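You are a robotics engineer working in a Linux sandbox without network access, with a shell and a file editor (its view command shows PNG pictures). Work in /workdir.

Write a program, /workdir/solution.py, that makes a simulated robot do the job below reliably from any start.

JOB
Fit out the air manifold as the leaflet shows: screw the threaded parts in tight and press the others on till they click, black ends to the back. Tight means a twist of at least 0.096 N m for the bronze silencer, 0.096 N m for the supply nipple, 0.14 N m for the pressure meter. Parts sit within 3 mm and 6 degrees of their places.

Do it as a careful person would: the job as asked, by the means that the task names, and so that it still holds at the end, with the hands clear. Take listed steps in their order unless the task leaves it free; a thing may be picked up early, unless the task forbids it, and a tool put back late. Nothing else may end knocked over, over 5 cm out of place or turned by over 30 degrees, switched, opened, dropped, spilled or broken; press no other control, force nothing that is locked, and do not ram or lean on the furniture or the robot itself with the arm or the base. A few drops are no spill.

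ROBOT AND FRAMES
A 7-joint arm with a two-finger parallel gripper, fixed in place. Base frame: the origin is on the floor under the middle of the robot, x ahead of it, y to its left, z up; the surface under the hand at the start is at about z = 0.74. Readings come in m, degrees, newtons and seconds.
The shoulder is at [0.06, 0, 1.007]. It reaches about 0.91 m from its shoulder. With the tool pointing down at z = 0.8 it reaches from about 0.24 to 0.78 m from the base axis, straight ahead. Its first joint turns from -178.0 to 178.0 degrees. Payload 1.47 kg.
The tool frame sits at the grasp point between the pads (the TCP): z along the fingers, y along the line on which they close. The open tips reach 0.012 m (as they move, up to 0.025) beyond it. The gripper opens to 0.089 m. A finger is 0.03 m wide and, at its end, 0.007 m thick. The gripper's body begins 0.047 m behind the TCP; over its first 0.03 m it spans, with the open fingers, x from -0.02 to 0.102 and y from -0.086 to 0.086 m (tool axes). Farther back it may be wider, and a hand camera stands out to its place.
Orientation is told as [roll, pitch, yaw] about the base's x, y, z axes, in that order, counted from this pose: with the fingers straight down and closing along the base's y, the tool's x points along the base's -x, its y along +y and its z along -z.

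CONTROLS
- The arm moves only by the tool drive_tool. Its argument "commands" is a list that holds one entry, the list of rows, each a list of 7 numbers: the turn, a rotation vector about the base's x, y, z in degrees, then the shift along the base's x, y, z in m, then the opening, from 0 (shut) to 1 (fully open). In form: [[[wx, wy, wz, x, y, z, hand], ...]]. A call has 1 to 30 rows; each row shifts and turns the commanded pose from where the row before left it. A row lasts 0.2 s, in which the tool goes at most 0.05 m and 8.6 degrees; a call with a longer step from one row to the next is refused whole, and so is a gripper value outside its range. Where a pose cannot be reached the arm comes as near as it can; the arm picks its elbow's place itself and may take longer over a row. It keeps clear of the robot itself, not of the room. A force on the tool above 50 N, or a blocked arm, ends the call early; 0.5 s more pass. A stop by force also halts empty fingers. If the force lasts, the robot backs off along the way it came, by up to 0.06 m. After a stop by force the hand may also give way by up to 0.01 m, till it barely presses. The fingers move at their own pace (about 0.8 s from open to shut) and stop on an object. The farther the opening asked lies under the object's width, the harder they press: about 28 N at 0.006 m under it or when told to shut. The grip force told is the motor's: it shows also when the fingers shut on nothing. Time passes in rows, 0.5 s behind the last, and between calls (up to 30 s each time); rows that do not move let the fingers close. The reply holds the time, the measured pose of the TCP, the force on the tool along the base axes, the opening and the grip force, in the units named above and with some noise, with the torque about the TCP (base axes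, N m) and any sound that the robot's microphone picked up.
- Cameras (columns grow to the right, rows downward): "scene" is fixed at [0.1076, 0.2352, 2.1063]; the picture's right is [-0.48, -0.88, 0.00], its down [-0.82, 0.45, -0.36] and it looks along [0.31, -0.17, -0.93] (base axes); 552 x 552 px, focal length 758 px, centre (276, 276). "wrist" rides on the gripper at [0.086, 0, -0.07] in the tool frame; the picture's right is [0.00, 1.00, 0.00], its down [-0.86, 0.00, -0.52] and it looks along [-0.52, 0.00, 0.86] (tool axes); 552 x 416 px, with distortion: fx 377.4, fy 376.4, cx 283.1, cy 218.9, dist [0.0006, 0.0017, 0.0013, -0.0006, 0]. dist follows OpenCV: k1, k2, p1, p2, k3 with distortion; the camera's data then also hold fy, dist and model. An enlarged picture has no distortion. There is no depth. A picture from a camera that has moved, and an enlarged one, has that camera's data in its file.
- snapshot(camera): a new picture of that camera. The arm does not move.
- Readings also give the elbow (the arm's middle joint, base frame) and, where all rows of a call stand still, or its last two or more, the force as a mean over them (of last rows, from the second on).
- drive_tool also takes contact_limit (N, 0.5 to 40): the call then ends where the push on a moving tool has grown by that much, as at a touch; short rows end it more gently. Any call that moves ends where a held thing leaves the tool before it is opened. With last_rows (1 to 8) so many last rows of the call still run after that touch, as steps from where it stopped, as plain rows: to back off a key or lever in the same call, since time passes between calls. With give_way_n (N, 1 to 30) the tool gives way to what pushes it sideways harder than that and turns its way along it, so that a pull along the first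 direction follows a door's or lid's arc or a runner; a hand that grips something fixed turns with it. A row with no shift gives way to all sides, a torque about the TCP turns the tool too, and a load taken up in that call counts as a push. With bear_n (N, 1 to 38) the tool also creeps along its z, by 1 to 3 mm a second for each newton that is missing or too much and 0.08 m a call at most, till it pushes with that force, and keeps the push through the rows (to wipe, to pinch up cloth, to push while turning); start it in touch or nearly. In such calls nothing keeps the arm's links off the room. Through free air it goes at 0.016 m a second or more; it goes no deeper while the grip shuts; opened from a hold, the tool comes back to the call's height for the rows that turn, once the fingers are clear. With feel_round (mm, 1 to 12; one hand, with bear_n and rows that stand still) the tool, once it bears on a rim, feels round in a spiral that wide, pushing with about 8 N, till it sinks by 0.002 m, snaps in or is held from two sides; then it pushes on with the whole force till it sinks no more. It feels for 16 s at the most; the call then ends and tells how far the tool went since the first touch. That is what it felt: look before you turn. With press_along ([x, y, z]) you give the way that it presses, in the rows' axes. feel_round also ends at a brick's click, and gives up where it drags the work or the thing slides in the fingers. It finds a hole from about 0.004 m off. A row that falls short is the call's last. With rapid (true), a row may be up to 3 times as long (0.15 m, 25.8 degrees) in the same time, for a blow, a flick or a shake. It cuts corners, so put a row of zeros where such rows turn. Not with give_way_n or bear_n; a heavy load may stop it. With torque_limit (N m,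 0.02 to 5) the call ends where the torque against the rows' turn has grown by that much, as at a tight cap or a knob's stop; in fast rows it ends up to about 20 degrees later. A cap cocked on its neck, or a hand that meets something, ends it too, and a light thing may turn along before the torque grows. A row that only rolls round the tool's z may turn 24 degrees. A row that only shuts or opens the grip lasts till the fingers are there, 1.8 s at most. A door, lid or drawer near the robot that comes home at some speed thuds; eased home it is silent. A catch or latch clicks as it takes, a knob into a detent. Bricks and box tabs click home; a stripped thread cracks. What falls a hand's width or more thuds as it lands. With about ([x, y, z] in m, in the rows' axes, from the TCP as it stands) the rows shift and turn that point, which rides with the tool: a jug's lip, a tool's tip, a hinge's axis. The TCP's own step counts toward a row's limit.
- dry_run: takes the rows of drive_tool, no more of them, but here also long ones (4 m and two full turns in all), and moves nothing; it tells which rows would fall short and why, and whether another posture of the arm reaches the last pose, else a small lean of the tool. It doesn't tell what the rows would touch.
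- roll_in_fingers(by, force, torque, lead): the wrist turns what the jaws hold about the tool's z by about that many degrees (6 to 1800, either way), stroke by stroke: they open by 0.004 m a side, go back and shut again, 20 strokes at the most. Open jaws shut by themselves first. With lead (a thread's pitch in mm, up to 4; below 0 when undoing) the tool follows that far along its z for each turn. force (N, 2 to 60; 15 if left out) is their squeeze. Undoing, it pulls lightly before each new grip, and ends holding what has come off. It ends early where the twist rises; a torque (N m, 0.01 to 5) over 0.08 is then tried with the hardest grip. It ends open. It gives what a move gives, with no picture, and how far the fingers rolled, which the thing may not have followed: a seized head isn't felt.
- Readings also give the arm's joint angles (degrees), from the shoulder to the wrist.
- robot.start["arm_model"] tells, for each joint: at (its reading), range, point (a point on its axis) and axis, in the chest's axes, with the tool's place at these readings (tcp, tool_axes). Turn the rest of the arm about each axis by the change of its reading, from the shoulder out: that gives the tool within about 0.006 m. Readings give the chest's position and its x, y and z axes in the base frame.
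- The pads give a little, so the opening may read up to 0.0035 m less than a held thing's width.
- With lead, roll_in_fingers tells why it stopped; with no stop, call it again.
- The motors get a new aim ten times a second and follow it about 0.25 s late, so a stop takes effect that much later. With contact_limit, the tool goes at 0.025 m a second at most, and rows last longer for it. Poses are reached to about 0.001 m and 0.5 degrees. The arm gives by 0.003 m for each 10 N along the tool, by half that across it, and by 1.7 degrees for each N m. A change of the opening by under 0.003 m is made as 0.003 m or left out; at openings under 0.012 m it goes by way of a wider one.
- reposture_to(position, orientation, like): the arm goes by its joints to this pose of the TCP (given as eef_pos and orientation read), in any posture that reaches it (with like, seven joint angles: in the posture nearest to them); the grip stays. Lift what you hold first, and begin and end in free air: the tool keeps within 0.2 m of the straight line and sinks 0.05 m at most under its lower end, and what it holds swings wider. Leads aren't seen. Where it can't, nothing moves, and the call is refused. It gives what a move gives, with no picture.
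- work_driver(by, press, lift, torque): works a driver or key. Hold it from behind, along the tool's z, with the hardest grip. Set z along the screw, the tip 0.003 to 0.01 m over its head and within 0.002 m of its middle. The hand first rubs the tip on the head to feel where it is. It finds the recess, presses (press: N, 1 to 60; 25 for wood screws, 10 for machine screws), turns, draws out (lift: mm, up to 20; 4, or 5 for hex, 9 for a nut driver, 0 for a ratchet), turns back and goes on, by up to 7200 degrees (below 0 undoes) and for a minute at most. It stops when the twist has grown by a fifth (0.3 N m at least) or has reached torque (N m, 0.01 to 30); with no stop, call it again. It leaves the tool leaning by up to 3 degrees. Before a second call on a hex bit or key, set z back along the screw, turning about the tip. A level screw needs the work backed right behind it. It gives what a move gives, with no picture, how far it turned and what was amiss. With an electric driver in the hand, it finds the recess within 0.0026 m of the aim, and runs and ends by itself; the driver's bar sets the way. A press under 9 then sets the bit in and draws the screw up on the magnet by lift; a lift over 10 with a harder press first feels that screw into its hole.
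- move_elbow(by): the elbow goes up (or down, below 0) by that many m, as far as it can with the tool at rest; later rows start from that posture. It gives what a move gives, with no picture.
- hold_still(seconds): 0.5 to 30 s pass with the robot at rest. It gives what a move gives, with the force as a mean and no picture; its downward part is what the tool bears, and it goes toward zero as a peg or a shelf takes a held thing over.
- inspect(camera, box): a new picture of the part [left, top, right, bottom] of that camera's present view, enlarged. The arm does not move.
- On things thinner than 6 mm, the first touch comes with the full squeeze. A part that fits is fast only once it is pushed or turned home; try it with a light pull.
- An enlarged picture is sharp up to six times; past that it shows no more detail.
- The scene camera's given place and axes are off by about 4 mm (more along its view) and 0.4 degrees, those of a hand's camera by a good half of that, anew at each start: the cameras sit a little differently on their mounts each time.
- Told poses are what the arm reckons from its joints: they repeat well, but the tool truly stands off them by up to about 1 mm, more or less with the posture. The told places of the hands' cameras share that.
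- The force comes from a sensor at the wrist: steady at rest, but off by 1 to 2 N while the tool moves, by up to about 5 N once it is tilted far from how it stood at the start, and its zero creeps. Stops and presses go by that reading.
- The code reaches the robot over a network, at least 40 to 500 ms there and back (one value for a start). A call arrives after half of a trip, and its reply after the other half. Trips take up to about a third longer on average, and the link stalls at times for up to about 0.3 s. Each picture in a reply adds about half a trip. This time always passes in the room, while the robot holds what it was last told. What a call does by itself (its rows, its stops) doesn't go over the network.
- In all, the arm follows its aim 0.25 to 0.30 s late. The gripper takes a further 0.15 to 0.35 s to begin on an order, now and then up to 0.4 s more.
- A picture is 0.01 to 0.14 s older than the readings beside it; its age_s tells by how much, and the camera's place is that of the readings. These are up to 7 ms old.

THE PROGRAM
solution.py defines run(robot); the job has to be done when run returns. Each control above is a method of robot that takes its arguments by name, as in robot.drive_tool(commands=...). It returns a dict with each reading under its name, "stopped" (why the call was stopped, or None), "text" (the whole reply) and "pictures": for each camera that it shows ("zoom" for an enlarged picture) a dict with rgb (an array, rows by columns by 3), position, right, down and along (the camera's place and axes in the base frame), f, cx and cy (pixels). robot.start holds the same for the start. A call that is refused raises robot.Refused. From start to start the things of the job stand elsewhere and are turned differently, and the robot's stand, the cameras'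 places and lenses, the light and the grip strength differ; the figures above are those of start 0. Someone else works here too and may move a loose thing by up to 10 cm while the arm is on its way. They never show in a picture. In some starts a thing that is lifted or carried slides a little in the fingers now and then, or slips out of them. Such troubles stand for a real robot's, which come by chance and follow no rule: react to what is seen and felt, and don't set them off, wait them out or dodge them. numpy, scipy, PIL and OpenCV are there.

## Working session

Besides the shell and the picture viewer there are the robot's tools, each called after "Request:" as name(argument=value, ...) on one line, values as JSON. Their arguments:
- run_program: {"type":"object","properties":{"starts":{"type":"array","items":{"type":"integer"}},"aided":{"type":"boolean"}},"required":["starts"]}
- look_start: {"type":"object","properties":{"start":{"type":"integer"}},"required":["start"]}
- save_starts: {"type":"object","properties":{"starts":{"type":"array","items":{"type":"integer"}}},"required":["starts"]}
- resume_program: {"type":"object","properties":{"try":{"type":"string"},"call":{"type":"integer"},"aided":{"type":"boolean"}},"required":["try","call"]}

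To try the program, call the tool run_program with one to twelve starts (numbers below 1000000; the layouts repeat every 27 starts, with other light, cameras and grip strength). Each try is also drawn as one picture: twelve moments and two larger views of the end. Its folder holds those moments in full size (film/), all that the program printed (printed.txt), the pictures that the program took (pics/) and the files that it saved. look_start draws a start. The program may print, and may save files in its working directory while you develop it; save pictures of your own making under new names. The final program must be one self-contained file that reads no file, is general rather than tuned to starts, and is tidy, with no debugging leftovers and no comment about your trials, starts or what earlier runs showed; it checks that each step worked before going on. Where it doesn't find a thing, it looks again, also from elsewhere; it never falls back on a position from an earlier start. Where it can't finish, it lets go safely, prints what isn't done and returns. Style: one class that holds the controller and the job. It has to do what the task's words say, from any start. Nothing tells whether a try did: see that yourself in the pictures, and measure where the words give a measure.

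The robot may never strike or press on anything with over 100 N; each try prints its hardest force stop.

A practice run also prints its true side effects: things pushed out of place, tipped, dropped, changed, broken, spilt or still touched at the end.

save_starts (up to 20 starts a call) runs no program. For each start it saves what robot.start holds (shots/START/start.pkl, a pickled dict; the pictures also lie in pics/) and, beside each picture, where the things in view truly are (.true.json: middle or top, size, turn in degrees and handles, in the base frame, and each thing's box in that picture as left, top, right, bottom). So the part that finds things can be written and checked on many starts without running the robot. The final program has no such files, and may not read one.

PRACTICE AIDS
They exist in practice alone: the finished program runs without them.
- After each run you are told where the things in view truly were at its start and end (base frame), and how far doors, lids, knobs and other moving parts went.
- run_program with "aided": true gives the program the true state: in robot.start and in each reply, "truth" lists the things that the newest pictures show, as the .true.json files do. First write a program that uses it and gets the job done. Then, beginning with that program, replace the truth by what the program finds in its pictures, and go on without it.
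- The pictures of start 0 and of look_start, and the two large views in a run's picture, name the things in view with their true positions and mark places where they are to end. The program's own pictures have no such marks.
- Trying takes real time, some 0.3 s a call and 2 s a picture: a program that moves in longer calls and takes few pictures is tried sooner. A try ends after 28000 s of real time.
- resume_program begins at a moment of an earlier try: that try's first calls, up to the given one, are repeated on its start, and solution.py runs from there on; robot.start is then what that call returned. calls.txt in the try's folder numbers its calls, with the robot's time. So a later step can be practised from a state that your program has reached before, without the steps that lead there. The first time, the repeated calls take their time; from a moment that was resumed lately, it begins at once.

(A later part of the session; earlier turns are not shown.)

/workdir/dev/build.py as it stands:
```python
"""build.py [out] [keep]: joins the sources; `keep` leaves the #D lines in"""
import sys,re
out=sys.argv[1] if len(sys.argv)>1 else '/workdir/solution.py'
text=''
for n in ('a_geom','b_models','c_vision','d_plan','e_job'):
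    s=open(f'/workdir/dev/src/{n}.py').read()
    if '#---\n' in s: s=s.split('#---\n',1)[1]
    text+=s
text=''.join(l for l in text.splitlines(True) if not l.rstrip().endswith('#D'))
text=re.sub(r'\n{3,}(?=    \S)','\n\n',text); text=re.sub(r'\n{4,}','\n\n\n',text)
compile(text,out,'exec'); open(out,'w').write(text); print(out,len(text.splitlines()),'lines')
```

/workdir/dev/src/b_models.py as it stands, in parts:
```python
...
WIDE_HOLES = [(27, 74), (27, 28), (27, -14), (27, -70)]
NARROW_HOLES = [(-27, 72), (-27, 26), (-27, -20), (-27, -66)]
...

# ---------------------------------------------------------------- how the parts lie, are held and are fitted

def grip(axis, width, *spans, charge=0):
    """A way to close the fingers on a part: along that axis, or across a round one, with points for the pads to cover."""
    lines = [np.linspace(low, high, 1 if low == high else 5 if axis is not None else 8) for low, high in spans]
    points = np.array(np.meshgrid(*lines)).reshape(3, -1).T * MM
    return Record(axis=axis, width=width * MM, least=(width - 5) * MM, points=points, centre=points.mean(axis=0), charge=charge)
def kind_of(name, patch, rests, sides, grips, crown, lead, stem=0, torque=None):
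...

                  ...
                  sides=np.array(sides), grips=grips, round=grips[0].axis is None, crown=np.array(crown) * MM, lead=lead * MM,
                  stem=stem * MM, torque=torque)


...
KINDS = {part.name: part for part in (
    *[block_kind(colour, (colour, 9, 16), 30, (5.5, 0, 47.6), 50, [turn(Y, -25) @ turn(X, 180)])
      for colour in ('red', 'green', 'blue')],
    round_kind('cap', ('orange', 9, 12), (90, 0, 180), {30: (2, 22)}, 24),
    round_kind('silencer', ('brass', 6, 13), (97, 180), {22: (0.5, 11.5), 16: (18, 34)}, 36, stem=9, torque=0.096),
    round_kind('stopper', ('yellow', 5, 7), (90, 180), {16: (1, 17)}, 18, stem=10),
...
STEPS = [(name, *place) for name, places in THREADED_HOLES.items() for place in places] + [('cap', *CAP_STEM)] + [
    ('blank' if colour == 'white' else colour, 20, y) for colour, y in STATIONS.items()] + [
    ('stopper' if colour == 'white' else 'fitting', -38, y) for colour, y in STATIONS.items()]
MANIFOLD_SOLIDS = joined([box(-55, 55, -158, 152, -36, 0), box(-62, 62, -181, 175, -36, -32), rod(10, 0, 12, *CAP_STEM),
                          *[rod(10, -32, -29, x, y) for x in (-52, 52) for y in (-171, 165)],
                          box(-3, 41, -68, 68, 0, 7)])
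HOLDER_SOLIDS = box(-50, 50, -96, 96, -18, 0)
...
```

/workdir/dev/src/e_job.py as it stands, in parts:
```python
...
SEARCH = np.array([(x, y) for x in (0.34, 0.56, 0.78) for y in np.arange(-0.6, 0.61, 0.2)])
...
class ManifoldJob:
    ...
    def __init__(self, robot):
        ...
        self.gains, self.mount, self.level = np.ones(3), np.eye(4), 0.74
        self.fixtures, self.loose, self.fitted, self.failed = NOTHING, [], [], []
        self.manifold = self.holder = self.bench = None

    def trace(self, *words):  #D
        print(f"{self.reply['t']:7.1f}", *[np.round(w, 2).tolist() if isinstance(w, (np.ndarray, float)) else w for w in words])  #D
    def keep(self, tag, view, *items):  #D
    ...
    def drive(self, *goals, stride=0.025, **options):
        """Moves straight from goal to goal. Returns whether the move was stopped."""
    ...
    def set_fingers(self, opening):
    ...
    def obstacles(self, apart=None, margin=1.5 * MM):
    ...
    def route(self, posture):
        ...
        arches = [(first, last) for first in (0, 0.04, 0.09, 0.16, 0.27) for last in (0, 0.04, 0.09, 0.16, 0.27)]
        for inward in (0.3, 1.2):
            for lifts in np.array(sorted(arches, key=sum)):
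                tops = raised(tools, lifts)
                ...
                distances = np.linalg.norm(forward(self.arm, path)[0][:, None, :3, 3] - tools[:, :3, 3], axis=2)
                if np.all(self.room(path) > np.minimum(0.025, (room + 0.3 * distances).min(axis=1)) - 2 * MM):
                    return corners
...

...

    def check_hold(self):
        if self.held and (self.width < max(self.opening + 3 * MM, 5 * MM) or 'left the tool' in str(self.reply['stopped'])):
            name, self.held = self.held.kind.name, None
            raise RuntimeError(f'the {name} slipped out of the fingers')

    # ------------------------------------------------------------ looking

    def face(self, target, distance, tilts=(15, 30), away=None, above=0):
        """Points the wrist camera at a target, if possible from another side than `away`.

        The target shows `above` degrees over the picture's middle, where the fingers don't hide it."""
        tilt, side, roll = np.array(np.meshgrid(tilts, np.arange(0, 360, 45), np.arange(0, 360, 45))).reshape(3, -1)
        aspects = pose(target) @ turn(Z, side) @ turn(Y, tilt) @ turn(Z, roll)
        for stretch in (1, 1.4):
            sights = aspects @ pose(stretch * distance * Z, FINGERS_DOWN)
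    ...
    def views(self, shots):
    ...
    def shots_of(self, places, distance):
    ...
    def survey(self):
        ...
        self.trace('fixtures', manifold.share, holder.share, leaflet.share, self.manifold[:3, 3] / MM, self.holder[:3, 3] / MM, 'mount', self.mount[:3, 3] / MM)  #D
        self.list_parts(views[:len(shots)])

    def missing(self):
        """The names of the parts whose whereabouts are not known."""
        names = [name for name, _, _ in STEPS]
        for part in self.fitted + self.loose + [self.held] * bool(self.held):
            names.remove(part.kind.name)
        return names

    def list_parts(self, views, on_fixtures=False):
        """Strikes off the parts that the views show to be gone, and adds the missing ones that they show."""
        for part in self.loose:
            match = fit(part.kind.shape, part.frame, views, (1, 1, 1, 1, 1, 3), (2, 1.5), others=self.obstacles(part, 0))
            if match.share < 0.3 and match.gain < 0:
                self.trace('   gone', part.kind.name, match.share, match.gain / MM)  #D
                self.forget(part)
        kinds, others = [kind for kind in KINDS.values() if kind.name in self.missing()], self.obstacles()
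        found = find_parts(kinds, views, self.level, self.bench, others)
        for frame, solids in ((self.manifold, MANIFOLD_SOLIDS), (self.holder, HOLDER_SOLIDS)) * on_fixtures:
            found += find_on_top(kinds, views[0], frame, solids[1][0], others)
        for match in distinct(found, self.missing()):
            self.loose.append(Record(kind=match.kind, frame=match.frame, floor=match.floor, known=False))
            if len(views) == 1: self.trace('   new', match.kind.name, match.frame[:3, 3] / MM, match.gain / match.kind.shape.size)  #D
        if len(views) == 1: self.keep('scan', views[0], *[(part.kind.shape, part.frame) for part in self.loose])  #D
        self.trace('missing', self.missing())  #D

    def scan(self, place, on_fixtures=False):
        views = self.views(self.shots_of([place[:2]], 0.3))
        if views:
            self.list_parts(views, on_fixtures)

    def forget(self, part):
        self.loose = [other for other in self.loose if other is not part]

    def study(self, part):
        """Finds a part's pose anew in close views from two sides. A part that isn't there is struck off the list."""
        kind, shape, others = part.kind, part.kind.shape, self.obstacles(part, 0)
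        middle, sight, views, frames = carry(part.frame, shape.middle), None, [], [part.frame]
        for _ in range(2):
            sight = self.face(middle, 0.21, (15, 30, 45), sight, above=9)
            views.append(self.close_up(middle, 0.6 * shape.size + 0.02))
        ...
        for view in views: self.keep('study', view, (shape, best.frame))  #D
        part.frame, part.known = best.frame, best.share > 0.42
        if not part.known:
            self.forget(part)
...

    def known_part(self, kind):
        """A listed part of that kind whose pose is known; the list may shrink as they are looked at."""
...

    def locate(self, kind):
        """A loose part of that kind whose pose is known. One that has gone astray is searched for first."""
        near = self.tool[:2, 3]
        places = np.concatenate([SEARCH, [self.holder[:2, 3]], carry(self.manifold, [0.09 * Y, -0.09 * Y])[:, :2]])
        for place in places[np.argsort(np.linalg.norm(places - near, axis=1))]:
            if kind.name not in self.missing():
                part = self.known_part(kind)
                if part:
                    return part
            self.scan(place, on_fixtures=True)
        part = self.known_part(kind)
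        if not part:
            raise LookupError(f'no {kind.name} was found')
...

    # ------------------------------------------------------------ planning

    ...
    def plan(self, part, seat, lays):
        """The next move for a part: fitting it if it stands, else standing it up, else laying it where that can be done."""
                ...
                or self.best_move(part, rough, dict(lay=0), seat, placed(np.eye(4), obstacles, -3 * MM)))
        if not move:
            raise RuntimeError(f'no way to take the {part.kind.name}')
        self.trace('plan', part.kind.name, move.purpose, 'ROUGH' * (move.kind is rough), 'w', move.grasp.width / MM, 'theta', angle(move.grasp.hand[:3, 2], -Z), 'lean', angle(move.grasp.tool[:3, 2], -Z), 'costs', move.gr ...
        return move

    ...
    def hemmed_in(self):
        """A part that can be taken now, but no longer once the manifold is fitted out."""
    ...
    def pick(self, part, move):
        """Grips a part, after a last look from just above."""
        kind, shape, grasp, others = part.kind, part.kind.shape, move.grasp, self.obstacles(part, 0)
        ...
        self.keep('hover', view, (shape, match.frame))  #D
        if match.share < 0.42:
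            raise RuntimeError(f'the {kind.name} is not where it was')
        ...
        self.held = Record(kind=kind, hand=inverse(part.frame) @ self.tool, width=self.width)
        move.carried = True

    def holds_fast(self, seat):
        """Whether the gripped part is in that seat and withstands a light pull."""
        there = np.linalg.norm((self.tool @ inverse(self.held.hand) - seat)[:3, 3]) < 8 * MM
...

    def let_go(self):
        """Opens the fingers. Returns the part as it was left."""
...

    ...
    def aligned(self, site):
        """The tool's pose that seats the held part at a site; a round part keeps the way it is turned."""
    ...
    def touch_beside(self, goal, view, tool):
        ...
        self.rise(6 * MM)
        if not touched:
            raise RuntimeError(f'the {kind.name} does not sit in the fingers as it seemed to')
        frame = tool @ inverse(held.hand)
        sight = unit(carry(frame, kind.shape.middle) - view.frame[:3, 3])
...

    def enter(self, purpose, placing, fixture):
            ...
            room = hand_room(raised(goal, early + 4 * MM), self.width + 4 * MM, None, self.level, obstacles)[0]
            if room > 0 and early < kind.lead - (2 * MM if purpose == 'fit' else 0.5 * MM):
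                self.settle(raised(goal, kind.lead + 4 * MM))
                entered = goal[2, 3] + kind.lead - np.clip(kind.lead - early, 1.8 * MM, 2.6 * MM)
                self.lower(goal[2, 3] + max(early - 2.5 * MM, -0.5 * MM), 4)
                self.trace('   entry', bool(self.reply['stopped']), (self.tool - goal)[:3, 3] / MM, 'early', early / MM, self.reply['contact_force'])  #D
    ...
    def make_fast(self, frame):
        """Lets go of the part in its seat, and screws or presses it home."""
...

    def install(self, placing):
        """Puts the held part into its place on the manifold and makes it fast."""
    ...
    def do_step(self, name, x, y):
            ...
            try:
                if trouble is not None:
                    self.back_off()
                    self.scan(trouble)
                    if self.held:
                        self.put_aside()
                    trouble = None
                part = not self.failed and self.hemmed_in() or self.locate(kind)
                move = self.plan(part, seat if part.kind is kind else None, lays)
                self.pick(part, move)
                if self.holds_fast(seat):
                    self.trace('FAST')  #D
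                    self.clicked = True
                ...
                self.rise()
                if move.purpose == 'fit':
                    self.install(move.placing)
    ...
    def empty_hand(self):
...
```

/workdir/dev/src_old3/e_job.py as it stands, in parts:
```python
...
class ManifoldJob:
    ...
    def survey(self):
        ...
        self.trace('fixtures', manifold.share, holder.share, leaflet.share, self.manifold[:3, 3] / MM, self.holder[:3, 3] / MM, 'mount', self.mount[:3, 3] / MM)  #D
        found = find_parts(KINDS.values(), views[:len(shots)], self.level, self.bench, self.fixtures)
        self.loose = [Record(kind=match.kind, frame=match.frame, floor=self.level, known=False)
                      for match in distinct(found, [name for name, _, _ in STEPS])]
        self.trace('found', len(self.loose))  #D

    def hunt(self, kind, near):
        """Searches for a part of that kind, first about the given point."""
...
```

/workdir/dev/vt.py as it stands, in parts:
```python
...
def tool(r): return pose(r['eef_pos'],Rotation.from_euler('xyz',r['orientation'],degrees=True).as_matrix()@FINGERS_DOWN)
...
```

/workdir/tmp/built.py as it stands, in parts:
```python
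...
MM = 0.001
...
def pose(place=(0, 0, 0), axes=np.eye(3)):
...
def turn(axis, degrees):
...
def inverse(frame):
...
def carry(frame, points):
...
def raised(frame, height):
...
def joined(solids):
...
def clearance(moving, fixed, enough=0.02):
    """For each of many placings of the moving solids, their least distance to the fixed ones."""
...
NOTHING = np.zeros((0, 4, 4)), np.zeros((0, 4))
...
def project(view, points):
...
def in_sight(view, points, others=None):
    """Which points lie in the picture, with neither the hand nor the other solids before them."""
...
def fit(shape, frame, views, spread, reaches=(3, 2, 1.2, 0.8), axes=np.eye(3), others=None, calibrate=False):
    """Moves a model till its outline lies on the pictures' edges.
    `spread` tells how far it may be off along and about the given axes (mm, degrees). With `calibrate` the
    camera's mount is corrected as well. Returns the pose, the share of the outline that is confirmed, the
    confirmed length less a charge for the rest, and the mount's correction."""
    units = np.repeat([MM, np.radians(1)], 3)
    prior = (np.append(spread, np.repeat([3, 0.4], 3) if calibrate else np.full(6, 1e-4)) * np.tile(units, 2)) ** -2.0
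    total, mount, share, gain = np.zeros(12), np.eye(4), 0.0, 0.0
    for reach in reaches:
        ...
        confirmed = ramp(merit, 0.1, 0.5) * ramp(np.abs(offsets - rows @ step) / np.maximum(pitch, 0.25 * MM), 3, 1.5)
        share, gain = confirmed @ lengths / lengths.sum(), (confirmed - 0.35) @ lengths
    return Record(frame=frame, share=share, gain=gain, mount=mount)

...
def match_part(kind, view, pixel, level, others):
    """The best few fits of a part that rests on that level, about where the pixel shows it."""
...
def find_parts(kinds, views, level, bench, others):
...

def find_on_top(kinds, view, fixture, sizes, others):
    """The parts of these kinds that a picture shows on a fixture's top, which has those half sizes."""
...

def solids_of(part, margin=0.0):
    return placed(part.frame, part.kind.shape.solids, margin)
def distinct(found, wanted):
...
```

View /workdir/tmp/a.png

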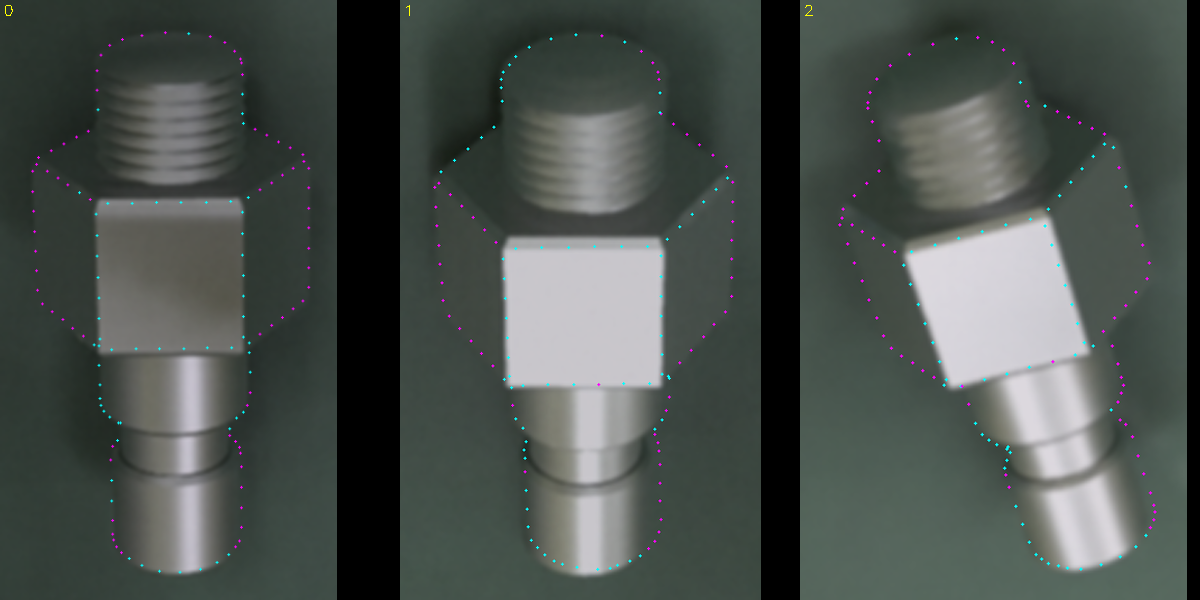

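```bash
cd /workdir; python3 - <<'E'
def rep(a,b,n=1):
    global s
    assert s.count(a)==n,(a,s.count(a))
    s=s.replace(a,b)
def cut(a,b,new):
    global s
    i=s.index(a); j=s.index(b,i); s=s[:i]+new+s[j:]
p='dev/src/b_models.py'; s=open(p).read()
rep('''                  stem=stem * MM, torque=torque)
''','''                  stem=stem * MM, torque=torque, least_share=LEAST_SHARES.get(name, 0.45))
''')
rep('''# ---------------------------------------------------------------- how the parts lie, are held and are fitted
''','''# ---------------------------------------------------------------- how the parts lie, are held and are fitted

# How much of a part's outline a picture must confirm. Bare metal mirrors the mat, and plain shapes match by chance.
LEAST_SHARES = dict(nipple=0.33, cap=0.55, blank=0.55, stopper=0.55)

''')
open(p,'w').write(s)

p='dev/src/c_vision.py'; s=open(p).read()
rep('''Returns the pose, the share of the outline that is confirmed, the
    confirmed length less a charge for the rest, and the mount's correction."""''','''Returns the pose, the share and the length of the outline that is
    confirmed, that length less a charge for the rest, and the mount's correction."""''')
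rep("total, mount, share, gain = np.zeros(12), np.eye(4), 0.0, 0.0","total, mount, length, whole = np.zeros(12), np.eye(4), 0.0, 1e-9")
rep('''        share, gain = confirmed @ lengths / lengths.sum(), (confirmed - 0.35) @ lengths
    return Record(frame=frame, share=share, gain=gain, mount=mount)''','''        length, whole = confirmed @ lengths, lengths.sum()
    return Record(frame=frame, share=length / whole, length=length, gain=length - 0.35 * whole, mount=mount)''')
cut('def find_on_top(','def solids_of','''def find_on_top(kinds, view, fixture, sizes, holes, others):
    """The parts of these kinds that a picture shows on a fixture's top, which has those half sizes, or in its holes."""
    found, floor = [], fixture[2, 3]
    for kind in kinds:
        lines = [np.linspace(-half, half, int(half / (0.35 * kind.shape.size)) + 2) for half in sizes[:2]]
        points = carry(fixture, np.array(np.meshgrid(*lines, 0.01)).reshape(3, -1).T)
        matches = [match for pixel in project(view, points[in_sight(view, points)])
                   for match in match_part(kind, view, pixel, floor, others)]
        if kind.stem:
            matches += [fit(kind.shape, frame @ turn(Z, yaw), [view], (1.5, 1.5, 0.7, 2, 2, 15), (3, 1.5, 1), others=others)
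                        for frame in fixture @ pose(np.pad(holes, ((0, 0), (0, 1))) * MM) for yaw in (0, 30)]
        found += [Record(kind=kind, frame=match.frame, floor=floor, gain=1.5 * match.gain) for match in matches
                  if match.share > kind.least_share + 0.1 and match.gain > 0.5 * kind.shape.size]
    return found


''')
open(p,'w').write(s)

p='dev/src/e_job.py'; s=open(p).read()
rep("self.fixtures, self.loose, self.fitted, self.failed = NOTHING, [], [], []","self.fixtures, self.loose, self.fitted, self.lost, self.failed = NOTHING, [], [], [], []")
rep("        self.manifold = self.holder = self.bench = None\n","        self.manifold = self.holder = self.bench = None\n        self.last_seen = self.tool[:3, 3]\n")
rep('''        for inward in (0.3, 1.2):
''','''        for inward, widening in ((0.3, 0.3), (0.3, 0.04), (1.2, 0.04)):
''')
rep("(room + 0.3 * distances)","(room + widening * distances)")
cut('    def check_hold(','    # ------------------------------------------------------------ looking','''    def check_hold(self):
        """Notices a slip. A part that the fingers have caught again is gripped anew; else they make sure to be empty."""
        if self.held and (self.width < max(self.opening + 3 * MM, 5 * MM) or 'left the tool' in str(self.reply['stopped'])):
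            held, self.last_seen = self.held, self.tool[:3, 3]
            self.set_fingers(self.opening)
            if self.width > max(self.opening + 1.5 * MM, 5 * MM):
                self.set_fingers(max(self.width - 12 * MM, 0))
            if self.width < max(self.opening + 3 * MM, 5 * MM):
                self.held = None
                self.set_fingers(held.width + 8 * MM)
            held.width = self.width
            raise RuntimeError(f'the {held.kind.name} slipped {"in" if self.held else "out of"} the fingers')

''')
rep('''        self.list_parts(views[:len(shots)])
''','''        found = find_parts(KINDS.values(), views[:len(shots)], self.level, self.bench, self.fixtures)
        self.loose = [Record(kind=match.kind, frame=match.frame, floor=match.floor, known=False)
                      for match in distinct(found, self.missing())]
        self.last_seen = self.holder[:3, 3]
        self.trace('missing', self.missing())  #D
''')
cut('    def missing(','    def forget(','''    def missing(self):
        """The names of the parts that are still to be looked for."""
        names = [name for name, _, _ in STEPS]
        for name in [part.kind.name for part in self.fitted + self.loose + [self.held] * bool(self.held)] + self.lost:
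            names.remove(name)
        return names

    def scan(self, place):
        """Looks round a place: strikes off the parts that are gone, and lists the missing ones that bear a closer look."""
        for view in self.views(self.shots_of([place[:2]], 0.3)):
            for part in self.loose:
                match = fit(part.kind.shape, part.frame, [view], (1, 1, 1, 1, 1, 3), (2, 1.5), others=self.obstacles(part, 0))
                if match.share < 0.65 * part.kind.least_share and match.gain < -0.1 * part.kind.shape.size:
                    self.trace('   gone', part.kind.name, match.share, match.gain / MM)  #D
                    self.forget(part)
            self.keep('scan', view, *[(part.kind.shape, part.frame) for part in self.loose])  #D
            for find, *where in ((find_parts, [view], self.level, self.bench),
                                 (find_on_top, view, self.holder, HOLDER_SOLIDS[1][0], WIDE_HOLES + NARROW_HOLES),
                                 (find_on_top, view, self.manifold, MANIFOLD_SOLIDS[1][0], [step[1:] for step in STEPS])):
                kinds = [kind for kind in KINDS.values() if kind.name in self.missing()]
                found = find(kinds, *where, self.obstacles())
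                for match in distinct(found, 2 * self.missing()):
                    if match.kind.name in self.missing():
                        self.trace('   new', match.kind.name, match.frame[:3, 3] / MM, match.gain / match.kind.shape.size)  #D
                        self.loose.insert(0, Record(kind=match.kind, frame=match.frame, floor=match.floor, known=False))
                        self.study(self.loose[0])
        self.trace('missing', self.missing())  #D

    def search(self):
        """Looks for missing parts where one was last seen, then all over the bench. Those not found are given up."""
        places = np.concatenate([SEARCH, [self.last_seen[:2], self.holder[:2, 3]], carry(self.manifold, [0.09 * Y, -0.09 * Y])[:, :2]])
        places = places[np.argsort(np.linalg.norm(places - self.last_seen[:2], axis=1))]
        for place in np.concatenate([places, places + [0.05, 0.1]]):
            if self.missing():
                self.scan(place)
        self.lost += self.missing()

''')
rep('''        self.loose = [other for other in self.loose if other is not part]
''','''        self.loose, self.last_seen = [other for other in self.loose if other is not part], part.frame[:3, 3]
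''')
rep('''        part.frame, part.known = best.frame, best.share > 0.42
''','''        part.frame = best.frame
        apart = joined([NOTHING] + [solids_of(other) for other in self.fitted]) if best.frame[2, 2] > 0.97 else others
        part.known = (best.share > kind.least_share and best.length > 1.5 * shape.size
                      and clearance(solids_of(part), apart)[0] > -4.5 * MM)
        if not part.known: self.trace('   REJECT', best.length / shape.size, clearance(solids_of(part), apart)[0] / MM)  #D
''')
cut('    def known_part(','    # ------------------------------------------------------------ planning','''    def locate(self, kind):
        """A loose part of that kind whose pose is known."""
        for _ in range(4):
            self.search()
            part = next((part for part in self.loose if part.kind is kind), None)
            if not part:
                raise LookupError(f'no {kind.name} was found')
            if part.known or self.study(part):
                return part
        raise RuntimeError(f'the {kind.name} is not seen clearly')

''')
rep('''        if not move:
            raise RuntimeError''','''        if not move:
            self.forget(part)
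            self.loose.append(Record(**{**vars(part), 'known': False}))
            raise RuntimeError''')
rep("if match.share < 0.42:","if match.share < kind.least_share - 0.03:")
rep('''        """Grips a part, after a last look from just above."""''','''        """Takes a part, after a last look from just above, and lifts it. Returns whether it came free."""''')
cut('''        move.carried = True
''','    def let_go','''        move.carried = True
        return not self.drive(raised(self.aim, HOVER), stride=0.004, contact_limit=9)

''')
rep('''        if not touched:
            raise RuntimeError(f'the {kind.name} does not sit in the fingers as it seemed to')
''','''        if not touched or error > 8 * MM:
            raise RuntimeError(f'the {kind.name} does not touch down where it should')
''')
rep("early < kind.lead - (2 * MM if purpose == 'fit' else 0.5 * MM)","early < kind.lead + (-2 * MM if purpose == 'fit' else 1.5 * MM)")
rep("max(early - 2.5 * MM, -0.5 * MM)","max(early - 4 * MM, -0.5 * MM)")
cut('''                if trouble is not None:''','''                if move.purpose == 'fit':''','''                if trouble is not None:
                    self.empty_hand()
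                    self.scan(trouble)
                    trouble = None
                self.search()
                part = not self.failed and self.hemmed_in() or self.locate(kind)
                move = self.plan(part, seat if part.kind is kind else None, lays)
                if not self.pick(part, move):
                    self.leave_stuck(seat)
                    return True
''')
rep('''    def install(self, placing):''','''    def leave_stuck(self, seat):
        """Lets go of a part that withstands a pull. If it is in that seat, it has taken hold there after all."""
        self.trace('FAST')  #D
        if np.linalg.norm((self.tool @ inverse(self.held.hand) - seat)[:3, 3]) > 8 * MM:
            raise RuntimeError(f'the {self.let_go().kind.name} does not come free')
        self.clicked = True
        self.make_fast(self.aligned(seat) @ inverse(self.held.hand))

    def install(self, placing):''')
open(p,'w').write(s)
E
grep -n "list_parts\|known_part\|holds_fast\|on_fixtures" dev/src/*.py; python3 dev/build.py tmp/built.py; grep -h SETTLED runs/017_start*/out.txt | cut -c1-90 | head -12; grep -h "POSTURE" runs/017_start{5,18}/out.txt | cut -c1-170 | head -4
```

```text
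tmp/built.py 1571 lines
  275.4    SETTLED 2 [-1.14, 0.02, 0.0] [0.05, 0.01, 0.0]
  644.5    SETTLED 2 [0.5, 0.93, 0.01] [-0.01, 0.06, 0.0]
 1923.9    SETTLED 2 [-0.72, -0.32, -0.66] [-0.28, 0.04, -0.04]
 2177.8    SETTLED 2 [-0.67, 1.04, 0.43] [0.03, 0.07, 0.0]
   71.8    SETTLED 2 [-0.43, 1.02, 0.29] [0.35, -0.16, -0.0]
 1382.9    SETTLED 2 [0.67, 0.3, 0.72] [-0.03, 0.13, 0.29]
 1948.4    SETTLED 2 [0.03, -1.13, 0.3] [-0.32, -0.14, 0.1]
   84.7    SETTLED 2 [0.5, 0.67, 0.7] [-0.04, -0.3, -0.0]
  769.9    SETTLED 2 [-0.72, -0.26, 1.0] [-0.24, 0.01, -0.0]
 2275.1    SETTLED 2 [0.64, 0.8, 0.3] [0.24, -0.11, -0.0]
  457.4    SETTLED 2 [0.56, -0.99, -0.08] [-0.06, 0.05, 0.0]
 1128.1    SETTLED 2 [-0.36, -0.47, -0.81] [0.24, 0.21, 0.0]
 1120.2    POSTURE OFF [77.86, 23.05, 1.22, 113.32, 74.33, 10.88, 95.45] [-47.26, 27.95, 66.78, -19.32, 37.27, -41.68, -66.45]
 1126.5    POSTURE OFF [78.13, 20.1, 1.95, 113.45, 8.27, 49.45, 115.29] [-29.73, 52.4, 75.65, -43.75, 109.83, -132.75, -139.69]
 1141.8    POSTURE OFF [78.39, 17.15, 2.67, 113.57, -57.8, 88.03, 135.14] [37.51, 3.85, -42.07, 1.33, 9.7, -9.43, -6.04]
  899.1    POSTURE OFF [83.49, 38.76, -2.7, 92.54, -55.78, 86.8, 134.92] [17.01, 2.24, -22.2, 1.46, 11.28, -8.1, -5.52]
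```

```bash
cd /workdir; python3 - <<'E'
def rep(a,b,n=1):
    global s
    assert s.count(a)==n,(a,s.count(a))
    s=s.replace(a,b)
p='dev/src/e_job.py'; s=open(p).read()
rep('''                found = find(kinds, *where, self.obstacles())
''','''                found = [match for match in find(kinds, *where, self.obstacles()) if self.has_room(match)]
''')
rep('''        apart = joined([NOTHING] + [solids_of(other) for other in self.fitted]) if best.frame[2, 2] > 0.97 else others
        part.known = (best.share > kind.least_share and best.length > 1.5 * shape.size
                      and clearance(solids_of(part), apart)[0] > -4.5 * MM)
        if not part.known: self.trace('   REJECT', best.length / shape.size, clearance(solids_of(part), apart)[0] / MM)  #D
''','''        part.known = best.share > kind.least_share and best.length > 1.5 * shape.size and self.has_room(part)
        if not part.known: self.trace('   REJECT', best.length / shape.size, self.has_room(part))  #D
''')
rep('''    def forget(self, part):''','''    def has_room(self, part):
        """Whether a part can be where it seems to be; only an upright one may reach into a fixture."""
        others = [solids_of(other) for other in self.fitted + self.loose if other is not part and other.known]
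        return clearance(solids_of(part), joined(others + [NOTHING if part.frame[2, 2] > 0.97 else self.fixtures]))[0] > -4.5 * MM

    def forget(self, part):''')
rep('''        others = [solids_of(other) for other in self.fitted + self.loose if other is not part and other.known]
''','''        others = [solids_of(other) for other in self.fitted + self.loose if other is not part]
''')
open(p,'w').write(s)
E
python3 dev/build.py tmp/built.py; rm -rf runs/00[3-7]_* runs/009_* runs/010_* runs/011_*/pics runs/01[2-6]_*/pics; du -sh runs
```

```text
tmp/built.py 1574 lines
2.9G	runs
```

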